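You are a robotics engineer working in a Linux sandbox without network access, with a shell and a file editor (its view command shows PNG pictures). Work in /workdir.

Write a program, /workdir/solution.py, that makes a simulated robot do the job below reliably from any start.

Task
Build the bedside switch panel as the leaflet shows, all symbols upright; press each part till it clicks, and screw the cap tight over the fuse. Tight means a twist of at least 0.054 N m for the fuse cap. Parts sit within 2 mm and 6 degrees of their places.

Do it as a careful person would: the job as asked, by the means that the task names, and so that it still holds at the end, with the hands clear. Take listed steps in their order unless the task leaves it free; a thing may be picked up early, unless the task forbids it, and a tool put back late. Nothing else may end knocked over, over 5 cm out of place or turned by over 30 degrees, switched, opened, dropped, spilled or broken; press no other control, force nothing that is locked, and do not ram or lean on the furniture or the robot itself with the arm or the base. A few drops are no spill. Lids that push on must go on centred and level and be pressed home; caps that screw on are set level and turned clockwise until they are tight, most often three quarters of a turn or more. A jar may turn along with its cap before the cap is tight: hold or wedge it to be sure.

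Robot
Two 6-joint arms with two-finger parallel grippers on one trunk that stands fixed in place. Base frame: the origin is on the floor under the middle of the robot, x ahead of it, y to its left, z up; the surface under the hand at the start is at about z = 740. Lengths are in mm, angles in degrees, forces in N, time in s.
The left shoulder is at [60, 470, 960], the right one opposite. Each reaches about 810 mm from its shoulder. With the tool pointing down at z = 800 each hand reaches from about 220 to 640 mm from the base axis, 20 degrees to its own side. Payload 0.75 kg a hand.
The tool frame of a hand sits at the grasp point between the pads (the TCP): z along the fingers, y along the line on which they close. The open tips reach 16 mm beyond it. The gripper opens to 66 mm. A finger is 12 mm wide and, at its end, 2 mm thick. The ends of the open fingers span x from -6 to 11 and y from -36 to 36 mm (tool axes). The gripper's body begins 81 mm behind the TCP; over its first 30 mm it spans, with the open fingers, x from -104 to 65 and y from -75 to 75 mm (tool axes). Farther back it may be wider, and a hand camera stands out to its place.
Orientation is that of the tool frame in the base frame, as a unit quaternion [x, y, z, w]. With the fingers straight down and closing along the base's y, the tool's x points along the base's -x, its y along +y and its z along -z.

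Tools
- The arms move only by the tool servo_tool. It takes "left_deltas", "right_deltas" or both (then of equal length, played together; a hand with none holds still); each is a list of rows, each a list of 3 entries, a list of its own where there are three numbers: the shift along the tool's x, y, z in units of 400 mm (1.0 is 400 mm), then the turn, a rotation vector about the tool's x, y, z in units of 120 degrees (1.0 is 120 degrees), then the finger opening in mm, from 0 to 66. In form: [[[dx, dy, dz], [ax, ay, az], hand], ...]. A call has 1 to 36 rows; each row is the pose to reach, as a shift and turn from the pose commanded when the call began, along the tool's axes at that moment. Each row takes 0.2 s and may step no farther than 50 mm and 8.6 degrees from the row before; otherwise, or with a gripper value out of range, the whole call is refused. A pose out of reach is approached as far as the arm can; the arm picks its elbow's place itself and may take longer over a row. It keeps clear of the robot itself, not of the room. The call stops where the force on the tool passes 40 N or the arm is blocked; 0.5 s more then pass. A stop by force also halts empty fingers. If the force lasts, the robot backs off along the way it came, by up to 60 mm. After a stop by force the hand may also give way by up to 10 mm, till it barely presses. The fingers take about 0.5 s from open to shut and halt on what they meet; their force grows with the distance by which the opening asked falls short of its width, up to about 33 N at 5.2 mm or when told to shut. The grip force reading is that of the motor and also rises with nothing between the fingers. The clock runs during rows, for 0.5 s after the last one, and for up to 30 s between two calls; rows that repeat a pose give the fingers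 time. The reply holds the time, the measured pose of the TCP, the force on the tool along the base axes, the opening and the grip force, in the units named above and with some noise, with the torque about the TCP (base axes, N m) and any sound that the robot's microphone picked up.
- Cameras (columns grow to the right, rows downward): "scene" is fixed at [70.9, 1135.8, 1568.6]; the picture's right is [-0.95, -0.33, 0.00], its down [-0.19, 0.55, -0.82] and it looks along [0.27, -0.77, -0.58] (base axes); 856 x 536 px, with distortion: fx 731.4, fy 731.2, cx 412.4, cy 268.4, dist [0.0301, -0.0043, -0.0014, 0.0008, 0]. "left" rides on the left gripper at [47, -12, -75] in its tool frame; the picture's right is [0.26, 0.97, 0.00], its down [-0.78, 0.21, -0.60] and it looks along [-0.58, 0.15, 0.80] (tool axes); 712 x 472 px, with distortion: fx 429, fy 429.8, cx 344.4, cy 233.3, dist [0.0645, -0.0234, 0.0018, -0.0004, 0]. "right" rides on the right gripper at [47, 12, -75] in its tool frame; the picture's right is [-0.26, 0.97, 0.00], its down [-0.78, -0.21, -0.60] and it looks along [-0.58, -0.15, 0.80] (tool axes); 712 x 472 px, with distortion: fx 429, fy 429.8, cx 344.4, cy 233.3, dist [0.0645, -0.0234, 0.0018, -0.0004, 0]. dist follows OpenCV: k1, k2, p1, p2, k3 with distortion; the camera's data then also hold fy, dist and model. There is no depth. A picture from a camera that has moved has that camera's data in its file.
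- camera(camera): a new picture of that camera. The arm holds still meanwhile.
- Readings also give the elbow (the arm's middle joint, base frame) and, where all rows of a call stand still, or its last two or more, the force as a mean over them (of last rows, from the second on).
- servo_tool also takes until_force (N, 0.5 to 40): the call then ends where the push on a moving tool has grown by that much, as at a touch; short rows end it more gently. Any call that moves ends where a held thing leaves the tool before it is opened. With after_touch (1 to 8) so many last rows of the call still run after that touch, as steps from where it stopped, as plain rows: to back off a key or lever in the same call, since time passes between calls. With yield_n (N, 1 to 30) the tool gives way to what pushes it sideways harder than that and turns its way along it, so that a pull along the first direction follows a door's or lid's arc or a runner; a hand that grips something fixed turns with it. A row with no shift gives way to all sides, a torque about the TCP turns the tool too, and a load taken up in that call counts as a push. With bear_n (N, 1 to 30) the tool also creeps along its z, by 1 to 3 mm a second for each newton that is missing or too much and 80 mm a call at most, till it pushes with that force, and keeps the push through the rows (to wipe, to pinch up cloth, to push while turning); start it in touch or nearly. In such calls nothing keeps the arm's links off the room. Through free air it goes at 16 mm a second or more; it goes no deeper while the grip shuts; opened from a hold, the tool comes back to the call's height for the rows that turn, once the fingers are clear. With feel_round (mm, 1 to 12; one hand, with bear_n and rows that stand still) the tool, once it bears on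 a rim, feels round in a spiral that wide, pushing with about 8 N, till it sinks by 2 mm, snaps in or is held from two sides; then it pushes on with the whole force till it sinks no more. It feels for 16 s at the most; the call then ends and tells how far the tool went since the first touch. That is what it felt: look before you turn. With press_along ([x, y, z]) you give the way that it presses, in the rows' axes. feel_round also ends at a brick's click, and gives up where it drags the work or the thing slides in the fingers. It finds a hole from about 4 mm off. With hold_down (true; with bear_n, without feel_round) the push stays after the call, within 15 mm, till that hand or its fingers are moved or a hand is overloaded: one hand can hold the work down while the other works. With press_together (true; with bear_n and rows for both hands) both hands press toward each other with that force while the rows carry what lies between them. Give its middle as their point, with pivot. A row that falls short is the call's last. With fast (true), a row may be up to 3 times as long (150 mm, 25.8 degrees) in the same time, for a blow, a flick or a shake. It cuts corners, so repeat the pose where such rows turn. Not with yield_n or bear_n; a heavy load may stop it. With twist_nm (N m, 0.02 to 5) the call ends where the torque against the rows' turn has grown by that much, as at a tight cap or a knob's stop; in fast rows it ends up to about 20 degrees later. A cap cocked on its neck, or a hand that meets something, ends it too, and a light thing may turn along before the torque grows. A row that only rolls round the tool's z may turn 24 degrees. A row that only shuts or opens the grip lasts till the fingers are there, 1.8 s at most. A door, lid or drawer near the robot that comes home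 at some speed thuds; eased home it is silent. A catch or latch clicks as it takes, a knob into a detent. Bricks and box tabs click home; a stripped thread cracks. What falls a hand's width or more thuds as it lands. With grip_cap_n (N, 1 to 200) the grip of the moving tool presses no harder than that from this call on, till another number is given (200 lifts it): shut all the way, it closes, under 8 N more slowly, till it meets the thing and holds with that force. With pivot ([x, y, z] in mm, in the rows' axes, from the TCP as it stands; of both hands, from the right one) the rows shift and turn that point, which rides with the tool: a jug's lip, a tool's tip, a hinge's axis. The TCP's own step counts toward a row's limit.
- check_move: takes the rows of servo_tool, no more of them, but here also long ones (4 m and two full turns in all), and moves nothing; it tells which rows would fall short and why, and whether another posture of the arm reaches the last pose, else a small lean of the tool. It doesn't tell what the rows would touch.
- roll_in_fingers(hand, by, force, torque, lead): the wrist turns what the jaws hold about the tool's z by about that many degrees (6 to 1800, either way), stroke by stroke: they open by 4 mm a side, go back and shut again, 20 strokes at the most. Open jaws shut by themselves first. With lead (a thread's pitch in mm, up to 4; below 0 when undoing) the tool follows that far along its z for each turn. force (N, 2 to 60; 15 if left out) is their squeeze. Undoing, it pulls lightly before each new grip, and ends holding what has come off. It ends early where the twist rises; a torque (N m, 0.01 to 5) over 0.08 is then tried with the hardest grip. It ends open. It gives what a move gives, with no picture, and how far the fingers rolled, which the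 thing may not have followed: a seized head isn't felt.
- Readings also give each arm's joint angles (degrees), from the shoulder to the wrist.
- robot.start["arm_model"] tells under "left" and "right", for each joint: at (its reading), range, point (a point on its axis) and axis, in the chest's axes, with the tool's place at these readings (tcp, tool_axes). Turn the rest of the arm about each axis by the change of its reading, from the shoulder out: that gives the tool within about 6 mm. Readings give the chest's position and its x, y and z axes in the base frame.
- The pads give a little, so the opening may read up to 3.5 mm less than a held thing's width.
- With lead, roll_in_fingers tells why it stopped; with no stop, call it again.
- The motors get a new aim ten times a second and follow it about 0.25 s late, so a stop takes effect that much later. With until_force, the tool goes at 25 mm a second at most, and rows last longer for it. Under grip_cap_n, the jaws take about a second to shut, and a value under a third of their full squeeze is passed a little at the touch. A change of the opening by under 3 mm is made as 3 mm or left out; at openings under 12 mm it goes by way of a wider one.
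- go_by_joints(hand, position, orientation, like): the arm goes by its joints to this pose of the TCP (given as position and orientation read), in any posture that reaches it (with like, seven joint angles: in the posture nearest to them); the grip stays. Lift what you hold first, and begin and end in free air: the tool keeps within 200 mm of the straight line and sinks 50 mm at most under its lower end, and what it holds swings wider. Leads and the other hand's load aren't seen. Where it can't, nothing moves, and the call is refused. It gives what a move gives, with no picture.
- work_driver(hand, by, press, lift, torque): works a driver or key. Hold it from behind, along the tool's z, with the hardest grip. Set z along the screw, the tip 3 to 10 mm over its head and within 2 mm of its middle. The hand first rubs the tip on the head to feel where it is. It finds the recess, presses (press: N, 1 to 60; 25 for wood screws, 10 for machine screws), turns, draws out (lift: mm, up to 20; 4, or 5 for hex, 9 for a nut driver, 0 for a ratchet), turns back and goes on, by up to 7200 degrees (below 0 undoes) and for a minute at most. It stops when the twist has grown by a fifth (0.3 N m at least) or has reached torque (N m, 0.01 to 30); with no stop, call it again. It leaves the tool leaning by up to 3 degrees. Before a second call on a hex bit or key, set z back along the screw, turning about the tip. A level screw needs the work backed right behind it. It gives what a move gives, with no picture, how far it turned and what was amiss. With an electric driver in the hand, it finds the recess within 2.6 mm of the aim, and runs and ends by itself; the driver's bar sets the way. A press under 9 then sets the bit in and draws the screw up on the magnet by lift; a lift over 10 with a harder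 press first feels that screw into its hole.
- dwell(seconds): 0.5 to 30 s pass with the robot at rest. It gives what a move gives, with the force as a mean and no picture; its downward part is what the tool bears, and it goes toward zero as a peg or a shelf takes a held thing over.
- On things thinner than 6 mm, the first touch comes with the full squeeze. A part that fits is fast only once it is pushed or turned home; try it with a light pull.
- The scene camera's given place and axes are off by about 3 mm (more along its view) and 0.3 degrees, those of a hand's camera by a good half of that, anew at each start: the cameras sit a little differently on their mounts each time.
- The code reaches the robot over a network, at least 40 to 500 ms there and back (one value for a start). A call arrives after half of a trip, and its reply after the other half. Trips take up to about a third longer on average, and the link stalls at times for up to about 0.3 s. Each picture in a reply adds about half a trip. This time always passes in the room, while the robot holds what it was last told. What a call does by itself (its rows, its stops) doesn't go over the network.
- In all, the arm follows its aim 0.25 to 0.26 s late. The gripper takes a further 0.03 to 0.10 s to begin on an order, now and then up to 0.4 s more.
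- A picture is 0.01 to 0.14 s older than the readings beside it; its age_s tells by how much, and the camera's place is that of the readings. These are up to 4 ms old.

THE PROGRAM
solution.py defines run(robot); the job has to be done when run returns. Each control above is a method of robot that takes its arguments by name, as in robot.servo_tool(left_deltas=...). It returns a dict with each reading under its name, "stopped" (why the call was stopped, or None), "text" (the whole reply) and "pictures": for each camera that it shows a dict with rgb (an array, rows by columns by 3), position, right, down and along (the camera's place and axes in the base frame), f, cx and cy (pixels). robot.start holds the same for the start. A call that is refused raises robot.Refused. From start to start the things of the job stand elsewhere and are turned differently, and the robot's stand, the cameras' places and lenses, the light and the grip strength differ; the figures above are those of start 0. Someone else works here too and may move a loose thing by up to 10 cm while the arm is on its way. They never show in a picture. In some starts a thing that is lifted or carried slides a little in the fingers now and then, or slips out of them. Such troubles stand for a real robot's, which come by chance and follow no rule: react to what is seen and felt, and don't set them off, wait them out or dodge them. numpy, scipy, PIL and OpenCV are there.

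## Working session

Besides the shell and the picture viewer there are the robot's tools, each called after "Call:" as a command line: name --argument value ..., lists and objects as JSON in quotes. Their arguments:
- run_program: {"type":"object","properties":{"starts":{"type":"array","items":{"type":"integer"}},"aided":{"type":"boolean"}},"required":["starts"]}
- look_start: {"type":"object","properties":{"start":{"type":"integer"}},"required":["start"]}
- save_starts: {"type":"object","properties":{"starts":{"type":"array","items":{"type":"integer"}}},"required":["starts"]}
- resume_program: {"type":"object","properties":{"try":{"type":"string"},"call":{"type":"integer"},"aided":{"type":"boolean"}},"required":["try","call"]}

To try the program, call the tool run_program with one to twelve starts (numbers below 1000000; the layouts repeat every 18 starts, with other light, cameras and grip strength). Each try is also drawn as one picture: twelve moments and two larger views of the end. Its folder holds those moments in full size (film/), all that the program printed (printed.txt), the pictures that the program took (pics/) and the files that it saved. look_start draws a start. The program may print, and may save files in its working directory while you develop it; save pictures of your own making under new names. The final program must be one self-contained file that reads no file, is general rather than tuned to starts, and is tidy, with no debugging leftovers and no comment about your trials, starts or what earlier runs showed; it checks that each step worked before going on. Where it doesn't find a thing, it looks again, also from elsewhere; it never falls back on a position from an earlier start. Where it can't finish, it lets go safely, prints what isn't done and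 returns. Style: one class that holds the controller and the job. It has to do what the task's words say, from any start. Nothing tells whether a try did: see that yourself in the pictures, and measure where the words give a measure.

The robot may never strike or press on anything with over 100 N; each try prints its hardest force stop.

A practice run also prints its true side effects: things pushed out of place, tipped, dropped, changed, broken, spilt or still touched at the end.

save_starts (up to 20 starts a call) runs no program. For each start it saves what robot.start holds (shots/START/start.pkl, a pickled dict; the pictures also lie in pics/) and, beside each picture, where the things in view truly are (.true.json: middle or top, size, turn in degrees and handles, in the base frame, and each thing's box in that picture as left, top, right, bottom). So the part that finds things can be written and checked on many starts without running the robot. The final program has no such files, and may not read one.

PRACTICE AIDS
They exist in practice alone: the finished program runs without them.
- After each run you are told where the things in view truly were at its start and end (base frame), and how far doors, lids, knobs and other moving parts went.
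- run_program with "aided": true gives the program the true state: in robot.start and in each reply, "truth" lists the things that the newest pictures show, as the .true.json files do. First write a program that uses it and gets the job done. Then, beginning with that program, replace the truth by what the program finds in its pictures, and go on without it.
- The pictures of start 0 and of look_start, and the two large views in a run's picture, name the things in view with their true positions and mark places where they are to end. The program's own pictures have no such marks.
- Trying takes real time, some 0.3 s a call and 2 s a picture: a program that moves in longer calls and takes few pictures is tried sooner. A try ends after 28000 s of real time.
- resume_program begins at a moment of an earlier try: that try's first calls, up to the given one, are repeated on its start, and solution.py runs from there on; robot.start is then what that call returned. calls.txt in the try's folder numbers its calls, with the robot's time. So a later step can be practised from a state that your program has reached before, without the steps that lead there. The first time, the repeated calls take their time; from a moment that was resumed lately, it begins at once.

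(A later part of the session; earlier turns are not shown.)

View /workdir/runs/089_start76/film.png

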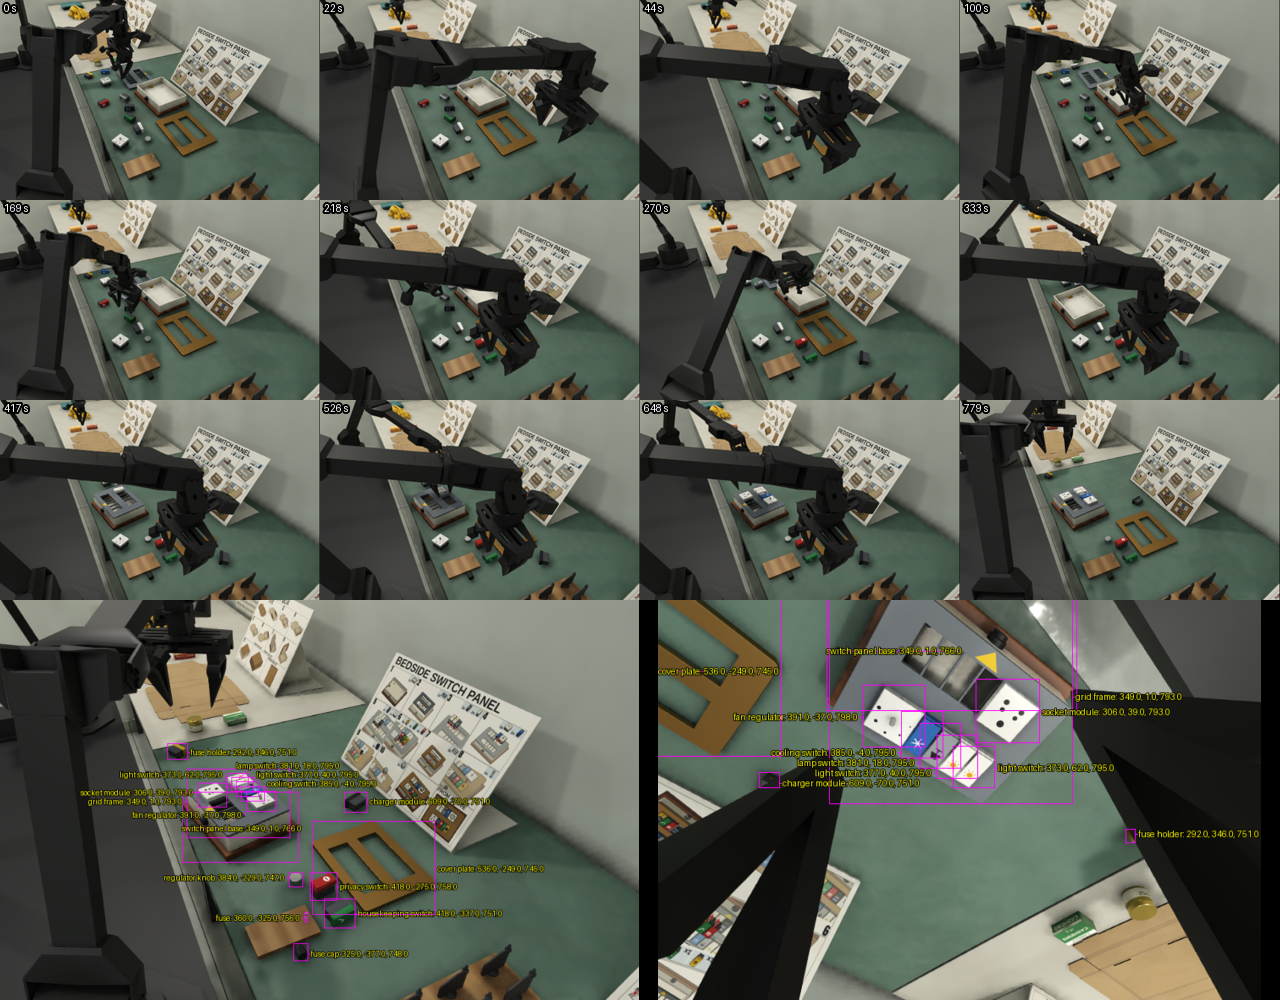

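```bash
cd /workdir && tail -75 runs/089_start76/calls.txt | cut -c1-170; cat src/j_plan.py
```

```text
388 642.9 s servo_tool
389 643.6 s servo_tool
390 644.4 s servo_tool
391 645.8 s servo_tool
392 647.1 s servo_tool
393 648.3 s servo_tool
394 649.7 s servo_tool
395 650.6 s servo_tool
396 652.2 s servo_tool
397 653.0 s servo_tool
398 653.7 s servo_tool
399 654.5 s servo_tool
400 655.3 s servo_tool
401 656.6 s servo_tool
402 657.8 s servo_tool
403 663.6 s servo_tool
404 667.0 s servo_tool
405 667.1 s camera
406 668.2 s servo_tool
407 668.9 s servo_tool
408 670.5 s servo_tool
409 671.9 s servo_tool
410 677.7 s servo_tool
411 677.7 s camera
412 678.8 s servo_tool
413 680.0 s servo_tool
414 681.3 s servo_tool
415 682.5 s servo_tool
416 683.7 s servo_tool
417 683.8 s camera
418 684.8 s servo_tool
419 686.4 s servo_tool
420 687.2 s servo_tool
421 688.5 s servo_tool
422 695.7 s servo_tool
423 697.7 s servo_tool
424 697.8 s camera
425 701.9 s servo_tool
426 702.0 s camera
427 704.5 s servo_tool
428 704.5 s camera
429 711.1 s servo_tool
430 715.7 s servo_tool
431 715.8 s camera
432 718.3 s servo_tool
433 718.3 s camera
434 720.8 s servo_tool
435 720.9 s camera
436 728.3 s servo_tool
437 728.4 s camera
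438 730.9 s servo_tool
439 730.9 s camera
440 733.4 s servo_tool
441 733.5 s camera
442 740.1 s servo_tool
443 740.2 s camera
444 742.6 s servo_tool
445 742.7 s camera
446 745.1 s servo_tool
447 745.2 s camera
448 752.4 s servo_tool
449 752.4 s camera
450 754.9 s servo_tool
451 754.9 s camera
452 757.4 s servo_tool
453 757.5 s camera
454 763.8 s servo_tool
455 763.9 s camera
456 766.3 s servo_tool
457 766.4 s camera
458 768.9 s servo_tool
459 768.9 s camera
460 775.0 s servo_tool
461 779.0 s servo_tool
462 779.1 s camera
    # ------------------------------------------------------------ planning

    def site(self):
        """The pose at which the panel is built up."""
        return self.panel.pose if self.berth is None else self.berth

    def seats(self, thing, panel):
        """The poses in which a part sits right on the panel."""
        spins = {'cover': (0, 180)}.get(thing.kind, range(0, 360, 15) if thing.kind in ROUND else (0,))
        return panel[..., None, :, :] @ thing.seat @ turn('z', np.array(spins))

    def fitting_efforts(self, thing, ways, panel):
        """The effort of fitting a part, for each hand and grip."""
        poses = self.seats(thing, panel)[..., None, :, :] @ ways.poses[ways.fits]
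        efforts = np.full((2, *panel.shape[:-2], len(ways.fits)), np.inf)
        efforts[..., ways.fits] = [2 * self.effort(hand, poses).min(-2) for hand in SIDE]
        return efforts + ways.hidden

    def grip_efforts(self, thing, ways, poses, terrain):
        """The effort of taking or leaving a thing at each pose, for each hand and grip."""
        tools = poses[:, None] @ ways.poses
        level = abs(tools[..., 2, 1]) < 0.2
        openings = np.broadcast_to(np.minimum(ways.widths + 15, 66), level.shape)
        efforts = np.full((2, *level.shape), np.inf)
        efforts[:, level] = [1 + self.effort(hand, tools[level], openings[level], terrain) for hand in SIDE]
        off_centre, endwise = norm(ways.poses[:, :2, 3], axis=-1) / 40, abs(ways.poses[:, 2, 1]) > 0.9
        return efforts + off_centre * (thing.kind in PLATES) + 1.5 * endwise * (thing.kind in MODULES)

    def accessible(self, thing, among=None):
        """Whether some grip on a part is free, with all other things about or just these."""
        terrain = self.terrain(thing, among)
        return np.isfinite(self.grip_efforts(thing, grips(thing.kind), facing_up(thing)[None], terrain)).any()

    def fixtures(self):
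        """The things that are never set aside."""
        return [thing for thing in self.others(None) if thing.kind not in SMALL + PLATES]

    def hindrance(self, thing):
        """A part that keeps the fingers from another and can itself be taken, if there is one."""
        among = self.fixtures()
        near = [other for other in self.others(thing) if other.kind in SMALL + PLATES]
        near.sort(key=lambda other: (other.kind in SMALL, -norm(centre(other) - centre(thing))))
        for other in near if self.accessible(thing, [t for t in among if t is not thing]) else []:
            if self.accessible(thing, [t for t in (*among, other) if t is not thing]):
                among.append(other)
            elif self.accessible(other):
                return other
        return None

    def poised(self, tools):
        """What speaks for each hand and grip: that the hand hovers over it already, and has not missed with it."""
        def near(pose, distance, angle):
            return np.less(np.transpose(apart(pose, tools)), (distance, angle)).all(-1)

        return np.array([0.4 * near(self.tool(hand), 150, 25) - 1.5 * sum(near(tool, 8, 8) for tool in arm.missed)
                         for hand, arm in self.arms.items()])

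    def places(self, thing, terrain):
        """Poses in which a thing can be put down on the mat, and what speaks against each."""
        blocked = (terrain.heights > 0) | ~self.mat | self.lane
        gaps = ndimage.distance_transform_edt(~blocked) * 2.5
        spots = np.array(list(product(np.arange(280, 660, 15), np.arange(-590, 600, 15), [TABLE])))
        spots = spots[gaps[cells(spots)] > np.ptp(thing.shape.corners, axis=0)[:2].min() / 2 + 12]
        detour = (norm(spots - centre(thing), axis=1) + 0.5 * norm(spots - self.site()[:3, 3], axis=1)) / 600
        detour += 0.6 * np.exp(-(gaps[cells(spots)] - thing.shape.radius).clip(0) / 15)
        chosen, noise = [], np.random.default_rng(self.setbacks).uniform(0, 0.1 * self.setbacks, len(spots))
        for index in np.argsort(detour + noise):
            if len(chosen) < 50 and all(norm(spots[index] - spots[k]) > 14 + len(chosen) for k in chosen):
                chosen.append(index)
        side, up = 90 if thing.kind in ROUND else 86, thing.pose[2, :3]
        tilts = [np.eye(4)] if thing.kind in PLATES else list(turn('y', np.array([0, -side, side])))
        if up[2] < -0.7 or abs(up[1]) > 0.7:  # on its face or on its end, it may have to be moved as it lies
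            tilts.append(turn('x', 180 if up[2] < -0.7 else side * np.sign(up[1])))
        turns = np.array([turn('z', yaw) @ resting(thing.shape, tilt) for yaw in range(0, 360, 20) for tilt in tilts])
        poses = (shift(*spots[chosen].T)[:, None] @ turns).reshape(-1, 4, 4)
        free = gaps[cells(apply(poses, foot_points(thing.shape)))].min(-1) > 10
        free &= np.greater(np.transpose(apart(thing.pose, poses)), (20, 15)).any(1)
        lying = abs(poses[:, 2, 2]) < 0.5
        unsteady = 2 * ~lying if thing.kind == 'fuse' else lying * (1 if thing.kind in ROUND else 0.1)
        return poses[free], (np.repeat(detour[chosen], len(turns)) + unsteady)[free]

    def plan(self, thing, aside=()):
        """The next grip on a part, and where to put it down with it (None: it can be fitted with that grip).
        aside: room that the part has to make, as things."""
        ways, terrain, thing.pose = grips(thing.kind), self.terrain(thing), facing_up(thing)
        taking = self.grip_efforts(thing, ways, thing.pose[None], terrain)[:, 0] - self.poised(thing.pose @ ways.poses)
        taking += np.random.default_rng(self.setbacks).uniform(0, 0.4 * self.setbacks, taking.shape)
        holding = self.fitting_efforts(thing, ways, self.site())
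        total, spot = taking + holding, None
        if aside or total.min() > 3.2:
            terrain = self.terrain(among=[*self.others(thing), *aside])
            poses, drawback = self.places(thing, terrain)
            efforts = np.concatenate([self.grip_efforts(thing, ways, some, terrain)
                                      for some in np.array_split(poses, 12)], 1)
            for _ in range(6):
                onward = efforts + (drawback + (efforts + holding[:, None]).min((0, 2)).clip(max=30))[:, None]
                holding = np.minimum(holding, onward.min(1, initial=np.inf))
            if len(poses) and (aside or (taking + onward.min(1)).min() < total.min()):
                total, spot = taking + onward.min(1), poses[onward.argmin(1)]
        if not np.isfinite(total.min()) or aside and spot is None:
            self.blocked = thing
            raise Setback('there is no way to take it')
        side, way = np.unravel_index(total.argmin(), total.shape)
        return Record(hand=list(SIDE)[side], grip=ways.poses[way], width=ways.widths[way],
                      spot=None if spot is None else spot[side, way])

    def crossings(self, poses, blocked):
        """How many points round the foot of the base lie on the blocked part of a map, at each pose."""
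        foot = self.panel.shape.points[self.panel.shape.points[:, 2] < 1] * [1.08, 1.1, 1]
        return blocked[cells(apply(poses, foot))].sum(-1)

    def floors(self):
        """Map of the loose plates and the fuse's block."""
        return stamp([thing for thing in self.others(None) if thing.kind in FLOORS]) > 0

    def berth_efforts(self, berths):
        """The effort of fitting all parts with the base at each of these poses."""
        cost = np.zeros(len(berths))
        for thing in [thing for thing in self.parts if not thing.fitted]:
            ways = grips(thing.kind)
            ways.fits &= thing.kind not in ROUND or abs(ways.poses[:, 1, 1] - 1) < 1e-6
            ways.fits &= norm(ways.poses[:, :2, 3], axis=-1) < 50
            efforts = self.fitting_efforts(thing, ways, berths).min(-1)
            right = int(thing.kind == 'fuse' or thing.pose is not None and thing.pose[1, 3] < 0)
            cost += np.minimum(efforts[right], efforts[1 - right] + (30 if thing.kind in ('fuse', *PLATES) else 2.5))
        return cost

    def choose_berth(self):
        """A place for the base at which both arms reach all seats, with little in the way."""
        turned = wrap(-90 - heading(self.panel.pose)) * np.array([0, 0.5, 1])
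        berths = np.array([shift(x, y, TABLE) @ turn('z', heading(self.panel.pose) + angle)
                           for x, y, angle in product(range(350, 460, 15), range(-60, 140, 15), turned)])
        distance, angle = apart(self.panel.pose, berths)
        cost = self.berth_efforts(berths) + distance / 150 + angle / 40
        fixed = (self.clutter > 8) | ~self.mat | self.floors()
        small = [thing for thing in self.others(None) if thing.kind in SMALL]
        places = np.array([centre(thing) for thing in small]).reshape(-1, 3)
        bother = np.array([0.7 if self.accessible(thing, self.fixtures()) else 8.0 for thing in small])
        for index in np.nonzero(np.isfinite(cost))[0]:
            way = np.array([between(self.panel.pose, berths[index], share) for share in np.linspace(0.2, 1, 5)])
            swept = (abs(apply(inv(way), places)[..., :2]) < (140, 118)).all(-1).any(0)
            cost[index] += 0.7 * self.crossings(way, fixed).sum() + bother[swept].sum()
        return berths[cost.argmin()]
```

```bash
cd /workdir && cat src/k_handle.py
```

```text
    # ------------------------------------------------------------ handling

    def observe(self, thing, pictures):
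        """Updates a thing's pose from pictures taken near it. False if it isn't there."""
        if thing.kind == 'fuse' and not thing.fallen:
            return self.observe(self.block, pictures) and self.find_fuse(pictures)
        fit = self.fit_near(thing, pictures, thing.pose)
        enough = 0.68 if thing.shape.radius > 50 else 1 if not thing.checked else 0.52 if thing.kind in ROUND else 0.6
        share = fit.share * (fit.count > 20)
        if share > enough:
            thing.pose = fit.pose
        elif thing.shape.radius > 50 and len(pictures) < 2:  # too little of it shows to tell where it has gone
            return False
        else:
            found = self.find(thing, pictures, square(centre(thing), 20 + thing.shape.radius / 5), thing.fallen)
            rival = self.fit_near(thing, pictures, thing.pose).share + 0.15 if found else 0
            if thing.kind in MODULES and share > max(0.62, rival):
                thing.pose = fit.pose  # a module all right, but of another colour or in a glare
            elif not found:
                return False
        self.clutter[spread(stamp([thing]), 12) > 0] = 0
        thing.checked = True
        for picture in reversed(pictures):
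            if thing.kind not in MARKS or self.read_face(thing, picture):
                break
        return True

    def nearer_hand(self, point):
        return min(SIDE, key=lambda hand: norm(point - shoulder(hand)) + 300 * bool(self.arms[hand].held))

    def inspect(self, thing, hand=None, turns=((-35, -10), (35, -20))):
        """Looks at a thing from near by."""
        pictures = self.views(hand or self.nearer_hand(centre(thing)), centre(thing), 150 + thing.shape.radius, turns)
        return bool(pictures) and self.observe(thing, pictures)

    def track_down(self, thing, pictures, region):
        """Looks from near by at the places that pictures suggest for a thing. False if it is at none of them."""
        if thing.kind == 'fuse' and not thing.fallen:
            return self.find(thing, pictures, region) and self.inspect(thing)
        tried = []
        for _, pose in self.trials(thing, pictures, region, thing.fallen, 0.5):
            if len(tried) < 4 and all(apart(pose, other)[0] > 25 for other in tried):
                tried.append(pose)
                thing.pose, thing.known, thing.checked = pose, False, False
                if self.inspect(thing) and thing.pose is not None:
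                    return True
        thing.pose = None
        return False

    def find_aloft(self, thing, hand, guess):
        """Looks for a part that lies loose on the panel, first at a guessed pose; a module may stick there, raised
        and cocked. Gives pictures that show it."""
        turns, middle = ((-60, 20), (60, 20), (0, -10)), centre(self.panel) + 25 * Z
        near = thing.kind not in PLATES and inside(guess[:3, 3], self.panel, 0)
        pictures = self.views(hand, *((apply(guess, thing.shape.middle)[0], 200) if near else (middle, 260)), turns)
        for stage in ('guess', 'search') if pictures else ():
            poses = [guess]
            if stage == 'search':
                pictures += self.views(hand, middle, 300, turns) if near else []
                region = square(middle, 100 + thing.shape.radius / 2)
                poses = [pose for _, pose in self.search(thing, pictures, region, odd=True, aloft=True)[:12]]
            elif thing.kind in MODULES:
                poses += [guess @ shift(z=z) @ turn(axis, tilt) for z, axis, tilt in product((8, 16), 'xy', (-12, 12))]
            hiding = [] if thing.kind in ROUND else [self.panel]
            fits = [self.fit(thing, pictures, FREE, pose, hiding, reach=10) for pose in poses]
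            fits = [self.fit(thing, pictures, FREE, fit.pose, hiding) for fit in fits]
            for fit in sorted(fits, key=lambda fit: -fit.share):
                twin = thing.kind not in PLATES and overlap(Record(shape=thing.shape, pose=fit.pose), self.panel)
                if fit.count > 60 and fit.share > (0.65 if thing.kind == 'fuse' else 0.6) and not twin:
                    thing.pose, thing.checked, thing.known = fit.pose, True, False
                    return pictures
        return []

    def relocate(self, thing):
        """Looks for a thing round where it last was, on the panel if it has fallen, then all over the table."""
        last, thing.pose, thing.checked = thing.pose, None, False
        over = last is not None and thing.fallen and inside(last[:3, 3], self.panel, 0) and self.setbacks % 4 < 3
        if over and self.find_aloft(thing, self.nearer_hand(last[:3, 3]), self.panel.pose @ thing.seat):
            return
        if last is not None:
            point, distance = np.r_[last[:2, 3], TABLE + 15], 290 + thing.shape.radius / 2
            pictures = self.views(self.nearer_hand(point), point, distance, ((-45, -15), (0, -25), (45, -15)))
            thing.pose = last if thing is self.panel and pictures else None
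            if thing.pose is not None and self.observe(thing, pictures) \
                    or self.track_down(thing, pictures, square(point, 150)):
                return
        if thing.fallen and self.find_aloft(thing, self.nearer_hand(centre(self.panel)), self.panel.pose @ thing.seat):
            return
        for skew in (25, -25):
            pictures = self.survey('left', skew) + self.survey('right', skew)
            if thing.kind in MODULES:
                self.share_out(pictures)
            if thing.pose is not None and self.inspect(thing) and thing.pose is not None \
                    or self.track_down(thing, pictures, AREA):
                return
        thing.pose = None
        raise Setback('it is nowhere to be seen')

    def take_stock(self, pictures):
        """Finds all the things anew in pictures of the whole table."""
        for thing in self.things:
            if thing.kind in SMALL:
                thing.pose, thing.known, thing.checked = None, False, False
        for thing in (self.panel, self.part('frame'), self.part('cover')):
            if not self.observe(thing, pictures):
                self.relocate(thing)
        self.find(self.part('fuse'), pictures, AREA)
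        self.share_out(pictures)
        for kind in ('knob', 'cap'):
            self.find(self.part(kind), pictures, AREA)
        self.carve(pictures)

    def peer(self, thing, hand, tool):
        """Takes the hand to where it sees what it is about to grip."""
        target = tool[:3, 3] + 12 * tool[:3, 2]
        poses = np.array([shift(*target) @ shift(*-tool[:3, 3]) @ tool @ shift(x=back, z=-away)
                          for away in (72, 90, 110, 135) for back in (12, -5)])
        fine = np.isfinite(self.effort(hand, poses, 66, self.terrain(), 8))
        self.travel(hand, poses[fine.argmax()] if fine.any() else shift(z=55) @ tool, 66)
        return self.snap(hand)

    def take(self, thing, choose):
        """Grips a thing as a plan has it, after a last look. Gives the plan."""
        plan, confirmed = choose(), False
        for count in range(6):
            hand, tool, last = plan.hand, thing.pose @ plan.grip, centre(thing)
            if not self.observe(thing, [self.peer(thing, hand, tool)]) and not confirmed:
                self.relocate(thing)
                plan, confirmed = choose(), norm(centre(thing) - last) < 6
                continue
            if thing.pose is None:
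                self.relocate(thing)
            if any(np.greater(apart(tool, thing.pose @ plan.grip), (5, 4))):
                plan = choose()
            if thing.kind in MARKS and not thing.known and (plan.spot is None or thing.kind in ROUND and count < 2):
                self.inspect(thing, hand, [(angle + self.random.uniform(-15, 15), 15) for angle in (-60, 0, 60)])
                if thing.pose is None:
                    self.relocate(thing)
                plan = choose()
                continue
            distance, angle = apart(tool, thing.pose @ plan.grip)
            if plan.hand == hand and distance < 25 and angle < 32:
                break
        else:
            raise Setback('it could not be made out')
        arm, landed = self.arms[hand], True
        deeper = 1.8 * (thing.kind == 'fuse' and thing.fallen)  # the fingers have to touch the table
        for aside in (0, -3, 3)[:3 if thing.kind in PLATES else 1]:  # a finger may land on a thin bar
            tool = shift(z=-deeper) @ thing.pose @ plan.grip @ shift(x=aside)
            if landed:
                self.settle(hand, shift(z=14) @ tool @ shift(z=-14), 1.2, 3, opening=min(plan.width + 15, 66))
                landed = not self.settle(hand, tool, 1.0, 3, step=6)
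        if not landed and abs(self.fingers(hand, 0) - plan.width + 1) < 3.5:
            arm.held, arm.hold, arm.grip = thing, arm.width, inv(thing.pose) @ self.tool(hand)
            arm.grip = arm.grip @ shift(y=(inv(arm.grip) @ plan.grip)[1, 3])
            return plan
        self.release(hand, plan.width + 15)
        arm.missed.append(tool)
        thing.checked = False
        raise Setback('the fingers missed it')

    def release(self, hand, opening=None, lift=45):
        """Opens the fingers and lifts the hand."""
        arm = self.arms[hand]
        arm.held = None
        self.fingers(hand, min(66, arm.width + 12 if opening is None else opening))
        self.slide(hand, shift(z=lift) @ self.tool(hand), step=15)

    def bands(self, pose, picture):
        """From 0 to 2: how well the fuse's look speaks for a pose. Its body and its top are lighter than its caps."""
        camera = self.camera(picture)
        side = 2.5 * unit((inv(pose) @ camera)[:3, 3] * [1, 1, 0])
        points = np.array([side + 3.5 * Z, side + 6.5 * Z, side + 23 * Z, 25 * Z])
        pixels = project(picture, camera, apply(pose, points))
        foot, body, head, end = np.log(sample(blur(picture.rgb[..., 2], 1.5), pixels[None])[0] + 6)
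        return np.clip((body - foot) / 0.3, 0, 1) + np.clip((end - head) / 0.6, 0, 1)

    def check_hold(self, hand, taken=None):
        """Looks how the held part sits in the fingers. Gives the picture. Edges seen at a grazing angle can feign
        a tilt, so with the grip given as it was taken, a small part counts as tilted only if that is plain to see."""
        arm, picture = self.arms[hand], self.snap(hand)
        thing, pads = arm.held, arm.grip @ shift(z=12)

        def slipped(freedom, reach, *slips):
            poses = [thing.pose @ pads @ shift(x, 0, z) @ turn('y', tilt) @ inv(pads) for x, z, tilt in product(*slips)]
            return [self.fit(thing, [picture], freedom, pose, reach=reach, joint=pads) for pose in poses]

        def merit(fit):
            distance, angle = apart(fit.pose @ pads, thing.pose @ pads)
            return fit.share + 0.3 * self.bands(fit.pose, picture) - distance ** 2 / 200 - angle / 500

        if thing.kind == 'fuse':
            end = project(picture, self.camera(picture), apply(thing.pose, 25 * Z))[0]
            cv2.circle(picture.mask, tuple(np.int32(end)), 22, 1, -1)  # it shows between the fingers
            tilts = [0] if taken is arm.grip and taken[2, 0] > 0.3 else range(-24, 25, 6)  # end on, little shows
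            fit = max(slipped(PINCHED, 3.5, np.arange(-3, 4, 1.5), [0], tilts), key=merit)
        else:
            fits = slipped(HELD, 7, [0], [0], [0])
            if fits[0].share < 0.6:
                fits += slipped(HELD, 5, (-4, 0, 4), (0, 4), range(-24, 25, 12))
                fits += [fit for fit in slipped(HELD, 5, (-4, 0, 4), (4, 8, 12), range(-18, 19, 6)) if fit.share > 0.66]
            fit = max(fits, key=lambda fit: fit.share)
            if taken is not None and thing.kind in SMALL:
                snug = self.fit(thing, [picture], SNUG, self.tool(hand) @ inv(taken), reach=7, joint=pads)
                fit = snug if snug.share > max(0.45, fit.share - 0.25) else fit
        if fit.share > 0.45 and fit.count > 20:
            thing.pose, arm.grip = fit.pose, inv(fit.pose) @ self.tool(hand)
        return picture

    def put(self, hand, pose):
        """Sets the held part down at a pose on the table."""
        arm = self.arms[hand]
        thing = arm.held
        self.travel(hand, shift(z=22) @ pose @ arm.grip)
        self.check_hold(hand)
        tool = pose @ arm.grip
        tool[2, 3] += max(0, 0.5 - lowest(tool, finger_points(arm.width), stamp([])))
        self.settle(hand, shift(z=6) @ tool, 1.5, 2, step=10)
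        self.slide(hand, tool, step=3)
        thing.pose = shift(*(self.tool(hand) - tool)[:2, 3]) @ pose
        thing.fallen |= thing.kind == 'fuse'  # it is out of its block
        self.release(hand)

    def put_away(self, hand):
        """Sets the held part down wherever that can be done with the grip that it has."""
        arm = self.arms[hand]
        terrain = self.terrain(arm.held)
        poses, drawback = self.places(arm.held, terrain)
        ways = Record(poses=arm.grip[None], widths=np.array([arm.width]))
        cost = self.grip_efforts(arm.held, ways, poses, terrain)[list(SIDE).index(hand), :, 0] + drawback
        below = shift(z=-lowest(arm.held.pose, foot_points(arm.held.shape), terrain.heights)) @ arm.held.pose
        self.put(hand, poses[cost.argmin()] if np.isfinite(cost).any() else below)

    def set_aside(self, thing, spared):
        """Puts a part elsewhere on the table, away from where a thing is and the panel is to be."""
        room = [Record(shape=HALO, pose=shift(*centre(spared)[:2], TABLE)), Record(shape=BULK, pose=self.site())]
        self.unload(thing)
        plan = self.take(thing, lambda: self.plan(thing, room))
        self.put(plan.hand, plan.spot)

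    def unload(self, thing):
        """Sets aside what lies on a plate or in its windows."""
        for other in self.others(thing) if thing.kind in PLATES else []:
            if other.kind in SMALL + ROUND and inside(centre(other), thing, 5) and self.accessible(other):
                self.set_aside(other, thing)

    def plan_nudge(self, thing):
        """A hand, and the ends of a stroke with which its shut fingers push a part out into the open."""
        terrain, corners = self.terrain(thing), apply(thing.pose, thing.shape.corners)
        foot, height = corners[:, 2].min(), np.ptp(corners[:, 2])
        blocked = (terrain.heights > foot - TABLE + 3) | ~self.mat
        gaps = 2.5 * (ndimage.distance_transform_edt(~blocked) - ndimage.distance_transform_edt(blocked))
        angles, offsets, levels, bearings, leans = (grid.ravel() for grid in np.meshgrid(
            np.arange(0, 360, 15), (0, -0.4, 0.4), (0.3, 0.6), np.arange(0, 360, 30), (0, -15, 15, -30, 30, -45, 45)))
        ways, sides = np.moveaxis(turn('z', angles)[:, :3, :2], -1, 0)
        middle = np.r_[centre(thing)[:2], foot]
        tips = middle + ways * (((corners - middle) @ ways.T).min(0) - 11)[:, None]
        tips += np.outer(levels * height + 6 * np.sin(np.radians(abs(leans))), Z) \
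            + thing.shape.radius * offsets[:, None] * sides
        strokes = np.array([shift(*(tips + way * ways).T) @ tool_at(0 * Z, bearings, leans) for way in (0, 25, 50)])
        near, far = (gaps[cells(corners + way * ways[:, None])].min(1) for way in (20, 42))
        cost = abs(offsets) + levels - near.clip(max=0) / 2 - far.clip(max=40) / 6 + np.where(far > -2, 0, np.inf)
        cost += np.min([norm(middle + 42 * ways - shoulder(hand), axis=1) for hand in SIDE], 0) / 25
        cost = cost + [self.effort(hand, strokes, 0, terrain).max(0) + self.effort(hand, strokes[0], 0, self.terrain())
                       for hand in SIDE] + self.random.uniform(0, 0.5, (2, len(cost)))
        if not np.isfinite(cost.min()):
            raise Setback('there is no way to get at it')
        side, index = np.unravel_index(cost.argmin(), cost.shape)
        return list(SIDE)[side], strokes[0, index], strokes[-1, index]

    def nudge(self, thing):
        """Pushes a part that no grip reaches out into the open, and looks where it has gone."""
        hand, start, end = self.plan_nudge(thing)
        self.travel(hand, shift(z=45) @ start, 0)
        self.settle(hand, shift(z=14) @ start, 1.2, 3, step=10)
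        if self.settle(hand, start, 1.0, 2, step=5):
            self.slide(hand, end, step=4, until_force=15)
            thing.pose, thing.fallen = shift(*0.8 * (self.tool(hand) - start)[:2, 3]) @ thing.pose, True
        self.slide(hand, shift(z=50) @ self.tool(hand), step=15)
        self.relocate(thing)

    def make_room(self, thing):
        """Looks more closely at and round a part for which no grip is free; if need be, sets a neighbour aside or
        pushes the part itself."""
        hand = self.nearer_hand(centre(thing))
        pictures = self.views(hand, centre(thing), 220, ((-60, -10), (0, 10), (60, -10)))
        if not pictures or not self.observe(thing, pictures):
            self.relocate(thing)
        self.carve(pictures, [thing])
        for _ in range(2):
            unknown = np.argwhere((self.clutter > 8) & (spread(stamp([thing]), 90) > 0))
            for i, j in self.random.permutation(unknown)[:1]:
                self.carve(self.views(hand, np.array([MAP_X[i], MAP_Y[j], TABLE]), 260, ((0, -10),)), [thing])
        neighbour = self.hindrance(thing)
        if neighbour:
            self.set_aside(neighbour, thing)
        elif (thing.kind in SMALL or thing.kind == 'fuse' and thing.fallen) \
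                and (self.setbacks > 3 or not self.accessible(thing)):
            self.nudge(thing)

    def plan_drag(self):
        """The grip on a wall of the base from which a straight pull, which lets it swing, ends nearest to its berth.
        If a plate is in the way, the pull only brings it out toward the robot."""
        ways, terrain = grips('base'), self.terrain(self.panel)
        holds, partial = np.tile(ways.poses, (2, 1, 1)), np.repeat([False, True], len(ways.poses))
        points = holds[:, :3, 3] * [1, 1, 0]
        way = [np.tile(self.panel.pose, (len(points), 1, 1))]
        pull = (apply(self.berth, points) - apply(self.panel.pose, points)) / 24
        pull[partial, 1] = 0
        for _ in range(24):
            lever = np.einsum('nij,nj->ni', way[-1][:, :3, :3], points)
            swing = np.degrees(np.cross(lever, pull)[:, 2] / (BASE_SWING ** 2 + norm(lever, axis=1) ** 2))
            way.append(shift(*pull.T) @ way[-1] @ shift(*points.T) @ turn('z', swing) @ shift(*-points.T))
        way = np.array(way)
        tools = way @ holds
        cost = apart(way[-1], self.berth)[1] / 5 + partial * np.where(24 * pull[:, 0] < -60, 12, 999)
        cost += 15 * (apart(way[-1], way[0])[0] < 0.15 * apart(self.berth, self.panel.pose)[0])  # it gains nothing
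        cost += 0.1 * self.crossings(way[::4], terrain.heights > 0).sum(0)
        cost += 0.3 * (self.crossings(way[2::2], self.floors()) - 3).clip(0).sum(0)
        cost = cost + [self.effort(hand, tools[::12], 19, terrain).sum(0) for hand in SIDE] - self.poised(tools[0])
        side, index = np.unravel_index(cost.argmin(), cost.shape)
        if not np.isfinite(cost.min()):
            raise Setback('no hand reaches the base')
        return Record(hand=list(SIDE)[side], grip=holds[index], width=4, spot=way[1:, index])

    def hemmed_in(self):
        """The small parts that the panel, built up at its berth, would put out of reach."""
        bulk = [Record(shape=BULK, pose=self.berth)]
        return [thing for thing in self.others(None) if thing.kind in SMALL and inside(centre(thing), bulk[0], 130)
                and not self.accessible(thing, bulk)]

    def in_lane(self, plan):
        """Marks the lane of a pull and gives the small parts that the base would run into or hem in."""
        poses = *plan.spot[::2], *line(plan.spot[-1], self.berth, 15, 5)
        lane = spread(stamp([Record(shape=self.panel.shape, pose=pose) for pose in poses]), 12) > 0
        self.lane |= lane
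        return [thing for thing in self.others(None) if thing.kind in SMALL and lane[stamp([thing]) > 0].any()] \
            + self.hemmed_in()

    def clear_lane(self):
        """Sets aside the small parts that are in the way of the base."""
        doubts = 2
        for _ in 2 * self.parts:
            plan = self.plan_drag()
            due = sorted(self.in_lane(plan), key=lambda thing: -abs(centre(thing)[1]))
            moves = [(thing, self.panel) for thing in due if self.accessible(thing)] \
                or [(other, thing) for thing in due if self.setbacks < 6 and (other := self.hindrance(thing))]
            if moves:
                self.set_aside(*moves[0])
            elif doubts and self.strays(plan.hand):
                doubts -= 1
                self.take_stock(self.survey(plan.hand) + self.survey(self.other(plan.hand)))
            else:
                break

    def plan_free_drag(self):
        """A pull with nothing in its lane; only in the end one that nudges a part which cannot be taken."""
        plan = self.plan_drag()
        for thing in self.in_lane(plan):
            self.blocked = None if self.accessible(thing) else thing
            if self.setbacks < 4 or not self.blocked:
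                raise Setback(f'the {thing.kind} lies in its way')
        self.blocked = None
        return plan

    def bring_base(self):
        """Pulls the base to where both hands can work on it."""
        for thing in (self.panel, *self.parts):
            if thing.pose is None:
                self.relocate(thing)
        hand = 'right'
        for _ in range(7):
            self.berth, self.lane[:] = self.choose_berth(), False
            if np.subtract(*self.berth_efforts(np.array([self.panel.pose, self.berth]))) < 1.5:
                break
            self.clear_lane()
            plan = self.take(self.panel, self.plan_free_drag)
            hand, grip = plan.hand, self.arms[plan.hand].grip
            self.follow(hand, self.angles(hand, plan.spot @ grip))
            self.settle(hand, plan.spot[-1] @ grip, 3, 2)
            self.panel.pose, self.panel.checked = plan.spot[-1], False
            self.release(hand)
            if not self.inspect(self.panel, hand):
                self.relocate(self.panel)
        else:
            raise Setback('it does not come to its place')
        pictures = [picture for hand in (hand, self.other(hand)) for distance, angle, lean in PANEL_VIEWS
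                    for picture in self.views(hand, centre(self.panel), distance, [(angle, lean)])]
        good, share = self.calibrate_by(pictures, [self.panel])
        if share < 0.6:
            raise Setback('the pictures of it do not agree')
        self.keep(good)
        self.berth, self.lane[:] = self.panel.pose, False
        for thing in self.hemmed_in():
            if self.setbacks < 8 and self.accessible(thing):
                self.set_aside(thing, self.panel)
        self.berth, self.moored = None, True
```

```bash
cd /workdir && cat src/i_map.py; sed -n '/^def grips/,$p' src/b_shapes.py; cat off.py
```

```text
    # ------------------------------------------------------------ free room and reach

    def find_brim(self, pictures):
        """Where, on the left, the green mat gives way to the pale table beside it."""
        xs = np.arange(*AREA[:2], 10)
        mat = np.max([self.flatten(p, p.likes('mat') * p.mask, xs, MAP_Y, 0) > 0.3 for p in pictures], 0)
        return MAP_Y[mat.mean(0) > 0.3].max() - 25

    def carve(self, pictures, blocked=()):
        """Lowers the bound on the height of unknown things wherever a picture sees past it to the table.
        Things on the next table can look like table, so there it comes all the way down only round blocked parts."""
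        known, near = self.others(None), spread(stamp(blocked), 60) > 0
        for picture in pictures:
            hidden, white = cv2.dilate(self.covered(picture, known), np.ones((9, 9))), picture.likes('white') > 0.2
            mat = fill(np.maximum(hidden, picture.likes('mat') > 0.3), 5) * picture.mask
            table, bare = (fill(np.maximum(image, white), 15) * picture.mask for image in (mat, hidden))
            self.mat |= (self.flatten(picture, mat, MAP_X, MAP_Y, 0) > 0.5) & (MAP_Y < self.brim + 45)
            for height in range(0, 80, 8):
                on_mat, on_table, on_bare = (self.flatten(picture, image, MAP_X, MAP_Y, height) > 0.5
                                             for image in (mat, table, bare))
                free = on_mat | on_table & (MAP_Y > self.brim)
                free &= (MAP_Y < self.brim + 55) | (height > 45) | near & on_bare
                self.clutter[free] = np.minimum(self.clutter[free], height)
        self.clutter[:(self.mat.mean(1) > 0.3).argmax() + 4] = 0  # the table ends where the mat does
        self.clutter = ndimage.grey_opening(self.clutter, 5)  # a speck is no thing

    def strays(self, hand):
        """Looks whether something lies in the base's lane that is not known to be there."""
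        seen, free = np.zeros((2, *self.lane.shape))
        for picture in self.views(hand, self.berth[:3, 3], 340, ((-40, -10), (40, -10))):
            mask = picture.mask * (1 - cv2.dilate(self.covered(picture, self.others(None)), np.ones((21, 21))))
            seen += self.flatten(picture, mask, MAP_X, MAP_Y, 0)
            free += self.flatten(picture, mask * (likeness(picture.tone, 'mat', 1) > 0.2), MAP_X, MAP_Y, 0)
        odd = (seen > 0.9) & (free < 0.3) & self.lane & (self.mat.mean(1) > 0.3)[:, None]
        return ndimage.binary_erosion(odd, np.ones((5, 5))).any()

    def terrain(self, without=None, among=None):
        """Maps of how high things stand: as they are, and spread by a finger's and by a hand's margin, which shrinks
        after setbacks. Of the known things they hold all but one, or those given."""
        leaflet = np.float32(np.clip(2.5 * (MAP_X - 750), 0, 300))[:, None]
        heights = np.maximum(np.maximum(self.clutter, leaflet), stamp(self.others(without) if among is None else among))
        return Record(heights=heights, near=spread(heights, 5), wide=spread(heights, 20 if self.setbacks < 2 else 9))

    def room(self, hand, poses):
        """By about how many degrees the arm stays within its bounds at these poses; below zero where it can't."""
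        q = self.angles(hand, poses)
        room = np.minimum(q - JOINT_RANGE[0], JOINT_RANGE[1] - q).min(-1)
        for barred in self.arms[hand].barred:
            room = np.minimum(room, np.nan_to_num(abs(q - barred).max(-1), nan=99) - 7)
        return np.nan_to_num(np.minimum(room, (body_gap(hand, forward(hand, q)) - 14) / 1.5), nan=-99)

    def effort(self, hand, poses, openings=None, terrain=None, margin=0.0):
        """How awkward each tool pose is for an arm: inf if it is out of reach or, given a terrain, blocked."""
        lean = np.degrees(np.arccos(np.clip(-poses[..., 2, 2], -1, 1)))
        cost = np.where(lean < 50, (lean / 70) ** 2, np.inf)
        if terrain:
            for opening in np.unique(openings):
                some = np.isfinite(cost) & (openings == opening)
                body = lowest(poses[some], BODY_POINTS, terrain.wide) - margin
                tight, near = (lowest(poses[some], finger_points(opening), heights) - margin
                               for heights in (terrain.heights, terrain.near))
                cost[some] += np.where((body > 6) & (tight > 1), np.exp(-body.clip(0) / 12) + 0.6 * (near < 1), np.inf)
        some = np.isfinite(cost)
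        room = np.minimum(self.room(hand, poses[some]), self.room(hand, shift(z=50) @ poses[some]) + 3)
        cost[some] += np.where(room > 2, 1.5 * np.exp(-room.clip(0) / 9), np.inf)
        return cost

def grips(kind):
    """Ways to hold a part: the tool's pose on it, the width between the fingers, and whether it can be fitted so."""
    ways = []
    if kind == 'base':
        for side, along, bearing, lean in product(range(4), range(-78, 79, 13), (0, 180), (0, -18, 18, 33)):
            if abs(along) < (80, 55)[side % 2] and (side or abs(along) > 25):
                tip = [along, (-72, -97)[side % 2], 38]
                ways.append((turn('z', 90 * side) @ tool_at(tip, bearing, lean), 4, False))
    elif kind in PLATES:
        for spin, across, width, alongs, steepest in BARS[kind]:
            for side, along, bearing, lean in product((1, -1)[:1 + (across > 0)], alongs, (0, 180), range(-36, 37, 12)):
                tip = [along + (1 if bearing else -1) * (1 + lean / 10), side * across,
                       (4.5 if kind == 'frame' else 5.8) + max(0, abs(lean) - 12) / 12]
                if abs(lean) <= steepest:
                    ways.append((turn('z', spin) @ tool_at(tip, bearing, lean), width, abs(lean) < 30))
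    elif kind in MODULES:
        for spin, tilt, bearing in product((0, 90), (0, 10, 20, 30, 41, 46, 65, 86, 110, 131, 135, 180), (0, 180)):
            for sign in (1, -1)[:1 + (0 < tilt < 180)]:
                height, beyond = (26 + tilt / 12, 2) if tilt <= 30 else (26, 3 if tilt % 90 < 60 else 5)
                height -= 3 * (60 < tilt < 120)  # so that the fingers don't stand out past the face
                width = 21.8 if spin and kind in NARROW else 44.8
                if tilt > 120:  # by its body, since it may lie on its face
                    height, width = 11, width - (2.5 if spin else 4.8)
                pose = shift(z=height) @ turn('z', spin) @ turn('y', sign * tilt) @ tool_at(-beyond * Z, bearing)
                ways.append((pose, width, not spin and tilt <= 30))
        for spin, bearing, lean in product(range(0, 360, 90), (90, 270), (0, -20, 20, -35, 35)):  # from face to foot
            pose = shift(z=top(kind) / 2) @ turn('z', spin) @ turn('y', 90)
            beyond = -8 if spin % 180 or kind in WIDE else 3
            ways.append((pose @ tool_at(-beyond * Z, bearing, lean), top(kind), False))
    else:
        width, _, length = np.ptp(SHAPES[kind].corners, axis=0) / [1.02, 1, 1]
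        height, steepest = {'knob': (8.5, 25), 'cap': (11, 0), 'fuse': (21, 49)}[kind]
        for spin, tilt, beyond in product(range(0, 360, 30), (0, 12, 25, 41, 49, 68, 90, 131, 139, 180), (4, 1.5)):
            for sign in (1, -1)[:1 + (0 < tilt < 180)]:
                pose = shift(z=height if tilt <= 90 else length - height) @ turn('z', spin) @ turn('y', sign * tilt)
                ways.append((pose @ tool_at(-beyond * Z, 0), width, tilt <= steepest and (beyond > 2 or tilt > 40)))
        for bearing, lean in product((90, 270), (0, -20, 20, -32, 32, -44, 44)):
            ways.append((shift(z=length / 2) @ turn('y', 90) @ tool_at(-Z, bearing, lean), length, False))
        for tilt in (41, 45) if kind == 'fuse' else ():  # where it lies, by the corners of the fingers
            ways.append((shift(-1.3, 0, 22.5) @ turn('y', tilt) @ tool_at(0 * Z, 180) @ shift(x=-7), width, True))
    poses, widths, fits = map(np.array, zip(*ways))
    hidden = (poses[:, 2, 0] + 0.4).clip(0) * 3 * (kind == 'fuse')  # it shows best to a camera that is leant down
    return Record(poses=poses, widths=widths, fits=fits, hidden=hidden)


# ---------------------------------------------------------------- the leaflet


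def slot(column, row, above=0.0):
    return shift((column - 2.5) * PITCH, row * ROW, 36.6 + above)


LEAFLET = [('frame', shift(z=47)), ('light', slot(0, 1)), ('light', slot(1, 1)), ('lamp', slot(2, 1)),
           ('cooling', slot(3, 1)), ('regulator', slot(4.5, 1)), ('socket', slot(0.5, -1)), ('charger', slot(2, -1)),
           ('privacy', slot(3, -1)), ('housekeeping', slot(4, -1)), ('holder', slot(5, -1)), ('cover', shift(z=53.6)),
           ('fuse', slot(5, -1, 22)), ('cap', slot(5, -1, 31.7)), ('knob', slot(4.5, 1, 32))]

# Heights over its seat: at which a part is looked at, at which it is lined up, and to which it must then sink.
STAGES = {'frame': (22, [9], [1]), 'module': (44, [37, 24], [17, 10]), 'cover': (28, [19, 14], [11]),
          'fuse': (24, [17], [11, 8.5, 6, 2]), 'cap': (26, [18, 8], [4]), 'knob': (24, [14], [6, 2])}
# Where it is aimed, try by try: toward the shoulder, since a touch drives the hand outward, and across that.
AIMS = [(1.2, 0), (1.8, -0.5), (2, 0.5), (0.3, 0), (1, -1.2), (1, 1.2), (2.7, -1), (2.7, 1),
        (1.5, 0), (3, 0), (0, -1), (0, 1), (1.8, -2), (1.8, 2), (-0.8, 0), (1.5, -0.5)]
# The forces down and across with which it is wiggled where it catches.
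WIGGLES = {'module': [(6, 4), (6, 6)], 'fuse': [(2, 4), (3, 5)], 'cap': [(2, 4), (6, 4), (6, 4)],
           'knob': [(2, 4), (3, 6), (6, 5)]}

# What tells a part and which way is up: how its marks stand out in tone, their radius, and their places.
# On a coloured face, where glare can turn dark print light, any fine pattern counts.
DARKER, BLUER, YELLOWER, PATTERN = -Z, 3 * Y, -Y, 0 * Z
MARKS = {'light': (YELLOWER, 3, [(0, 7.8, 32.4)]), 'lamp': (DARKER, 3, [(0, 10, 32.4)]),
         'cooling': (PATTERN, 3, [(0, 7.3, 32.4)]), 'privacy': (PATTERN, 5.5, [(0, 7.5, 32.4)]),
         'housekeeping': (PATTERN, 5, [(0, 7.5, 32.4)]), 'holder': (PATTERN, 2.5, [(0, -15.5, FACE)]),
         'charger': (BLUER, 1.7, [(-3, 12.3, FACE), (3, 12.3, FACE)]),
         'socket': (DARKER, 2.2, [(0, 12.5, FACE), (-9.6, -9, FACE), (9.6, -9, FACE)]),
         'regulator': (DARKER, 1.5, [(0, 17.9, FACE), (13.7, 11.5, FACE), (17.6, -3.1, FACE)]),
         'knob': (DARKER, 2.5, [(0, 0, 0)]), 'cap': (DARKER, 3.5, [(0, 0, 0)])}

"offline helpers"
import sys,pickle,time,glob,json
import numpy as np
W='/workdir/'
def build(extra=''):
    fs=sorted(glob.glob(W+'src/*.py')); out=''
    for f in fs:
        t=open(f).read()
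        if t.startswith('    #') and 'class PanelBuilder' not in out: out+='\nclass PanelBuilder:\n'
        out+=t
    return out
exec(compile(build(),'built','exec'))
open(W+'v/built.py','w').write(build())
np.set_printoptions(suppress=True,linewidth=200,precision=2)
from mont import mont
NAME={'switch panel base':'base','grid frame':'frame','cover plate':'cover','fuse block':'block','light switch':'light','lamp switch':'lamp','cooling switch':'cooling','privacy switch':'privacy','housekeeping switch':'housekeeping','charger module':'charger','socket module':'socket','fuse holder':'holder','fan regulator':'regulator','regulator knob':'knob','fuse cap':'cap','fuse':'fuse'}
def pose_of(t):
    k=NAME[t['name']]; c=SHAPES[k].corners
    R=turn('z',t['yaw'])@turn('y',-t['tilt'])
    return shift(*t['centre'])@R@shift(z=-t['size'][2]/2) if t['tilt']>10 else shift(*t['centre'][:2],t['foot_top_z'][0])@R
def true_things(i):
    import truth as T
    ts=T.truth(i%18)
    for f in glob.glob(W+'runs/011_start%d/log.pkl'%(i%18)):
        for e in pickle.load(open(f,'rb')):
            for t in e['truth']:
                if not any(o['name']==t['name'] and norm(np.subtract(o['centre'],t['centre']))<15 for o in ts): ts.append(t)
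    return [Record(kind=NAME[t['name']],pose=pose_of(t),t=t) for t in ts if t['name'] in NAME]
def draw(J,p,things,cam=None,s=1):
    cam=J.camera(p) if cam is None else cam
    im=cv2.resize(np.clip(p.rgb[...,::-1],0,255).astype(np.uint8),None,fx=s,fy=s,interpolation=cv2.INTER_CUBIC).copy()
    for t in things:
        i=J.seen_edges(p,cam,t,t.pose,[])
        for u in project(p,cam,apply(t.pose,t.shape.points[i])): cv2.circle(im,tuple(np.round(((u+.5)*s-.5)*16).astype(int)),10,(255,0,255),-1,cv2.LINE_AA,4)
    c,_=cv2.findContours(cv2.resize(p.mask,None,fx=s,fy=s).astype(np.uint8),cv2.RETR_LIST,cv2.CHAIN_APPROX_SIMPLE); cv2.drawContours(im,c,-1,(0,255,255))
    return im
def survey(i,run='011'):
    start=pickle.load(open(W+f'shots/{i}/start.pkl','rb')); J=PanelBuilder(Record(start=start)); ps=[]
    for e in pickle.load(open(W+f'runs/{run}_start{i}/log.pkl','rb')):
        J.note(e['r']); ps.append(J.develop(e['h'],dict(e['pic'],rgb=cv2.imread(W+f'runs/{run}_start{i}/'+e['file'])[...,::-1])))
    return J,ps,start
COL={'mat':(60,110,60),'dark':(90,40,90),'black':(40,40,40),'slate':(200,140,110),'grey':(170,170,170),'steel':(200,200,120),'white':(255,255,255),'gold':(0,140,200),'wood':(130,180,230),'brown':(30,60,130),'red':(0,0,255),'yellow':(0,255,255),'green':(0,255,0),'blue':(255,0,0)}
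def classes(p):
    L=np.array([likeness(p.tone,c) for c in COL]); k=L.argmax(0); m=L.max(0)[...,None]
    return np.uint8((np.array(list(COL.values()))[k]*m+(1-m)*[255,0,255])*p.mask[...,None])

def loadck(path):
    J=PanelBuilder.__new__(PanelBuilder); vars(J).update(pickle.load(open(W+'runs/'+path,'rb'))); pad(J); return J
def pad(J):
    for a in J.arms.values():
        vars(a).setdefault('missed',[])
        if len(a.errors)==16: a.errors=np.insert(a.errors,10,[0,0])
def loadpic(run,n,J=None,own=True):
    """picture n of a run; with own, J's arms/things are set as at that time"""
    e=pickle.load(open(W+f'runs/{run}/d/{n:04d}.pkl','rb'))
    if J is None: J=PanelBuilder.__new__(PanelBuilder); own=True
    if own:
        J.things=[Record(shape=SHAPES[t.kind],**vars(t)) for t in e['things']]; J.panel,J.block,*J.parts=J.things
        J.arms=e['arms']; pad(J)
        for a in J.arms.values(): a.held=J.things[a.held] if isinstance(a.held,int) and not isinstance(a.held,bool) else None
    else: J.arms[e['hand']].width=e['arms'][e['hand']].width
    p=J.develop(e['hand'],dict(e['shot'],rgb=cv2.imread(W+f'runs/{run}/d/{n:04d}.png')[...,::-1])); p.n=n; p.truth=e['truth']
    return J,p
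def picnums(run): return sorted(int(f[-8:-4]) for f in glob.glob(W+f'runs/{run}/d/*.png'))
def rebuild(J):
    """panel shape with the fitted parts"""
    for t in J.parts:
        if t.fitted: J.join(t,t.seat)
    for h,a in J.arms.items():
        if a.held is not None: a.held.pose=J.tool(h)@inv(a.grip)
def drawfit(J,p,t,pose,others=(),s=2,im=None,col=(255,0,255)):
    cam=J.camera(p)
    if im is None: im=cv2.resize(np.clip(p.rgb[...,::-1],0,255).astype(np.uint8),None,fx=s,fy=s,interpolation=cv2.INTER_CUBIC).copy()
    i=J.seen_edges(p,cam,t,pose,others)
    for u in project(p,cam,apply(pose,t.shape.points[i])): cv2.circle(im,tuple(np.round(((u+.5)*s-.5)*16).astype(int)),20,col,-1,cv2.LINE_AA,4)
    return im
def mapim(J,without=None):
    T=J.terrain(without); h=T.heights; im=cv2.applyColorMap(np.uint8(np.clip(h*3,0,255)),cv2.COLORMAP_JET); im[h==0]=(60,60,60); im[(h==0)&J.mat]=(60,110,60)
    im=im[:270,60:-60][::-1,::-1]; return cv2.resize(im,None,fx=2,fy=2,interpolation=cv2.INTER_NEAREST)
```

```bash
cd /workdir && cat mont.py; ls runs/089_start76/pics | tail -44 | grep png | tr '\n' ' '; python3 - <<'E'
import cv2,glob,numpy as np
fs=sorted(glob.glob('runs/089_start76/pics/*.png'))
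fs=[f for f in fs if 415<=int(f.split('/')[-1][:3])<=441]
ims=[]
for f in fs:
    im=cv2.resize(cv2.imread(f),(474,314)); cv2.putText(im,f.split('/')[-1],(5,20),0,0.6,(0,255,255),2); ims.append(im)
while len(ims)%3: ims.append(0*ims[0])
cv2.imwrite('v/m.png',np.vstack([np.hstack(ims[i:i+3]) for i in range(0,len(ims),3)]))
E
cat runs/089_start76/pics/424_*.json
```

```text
import cv2,numpy as np,sys
def mont(ims,cols,w=None,labels=None):
    ims=[cv2.imread(i) if isinstance(i,str) else i for i in ims]
    if w: ims=[cv2.resize(i,(w,int(i.shape[0]*w/i.shape[1])),interpolation=cv2.INTER_AREA if w<i.shape[1] else cv2.INTER_CUBIC) for i in ims]
    H=max(i.shape[0] for i in ims);W=max(i.shape[1] for i in ims)
    rows=(len(ims)+cols-1)//cols
    o=np.zeros((rows*H,cols*W,3),np.uint8)
    for k,i in enumerate(ims):
        if i.ndim==2:i=cv2.cvtColor(i,cv2.COLOR_GRAY2BGR)
        i=i.copy()
        if labels: cv2.putText(i,str(labels[k]),(4,16),0,0.5,(0,255,255),1,cv2.LINE_AA)
        o[k//cols*H:k//cols*H+i.shape[0],k%cols*W:k%cols*W+i.shape[1]]=i
    return o
if __name__=='__main__':
    out,cols,w=sys.argv[1],int(sys.argv[2]),int(sys.argv[3])
    cv2.imwrite(out,mont(sys.argv[4:],cols,w or None,[a.split('/')[-1][:-4] if a.count('runs') else a for a in sys.argv[4:]]))
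445_right.png 451_right.png 458_right.png 465_right.png 467_right.png 469_right.png 472_left.png 474_left.png 477_left.png 479_left.png 481_left.png 483_left.png 485_left.png 487_left.png 489_left.png 491_left.png 493_left.png 495_left.png 498_left.png 500_left.png 502_left.png 505_right.png cat: 'runs/089_start76/pics/424_*.json': No such file or directory
```

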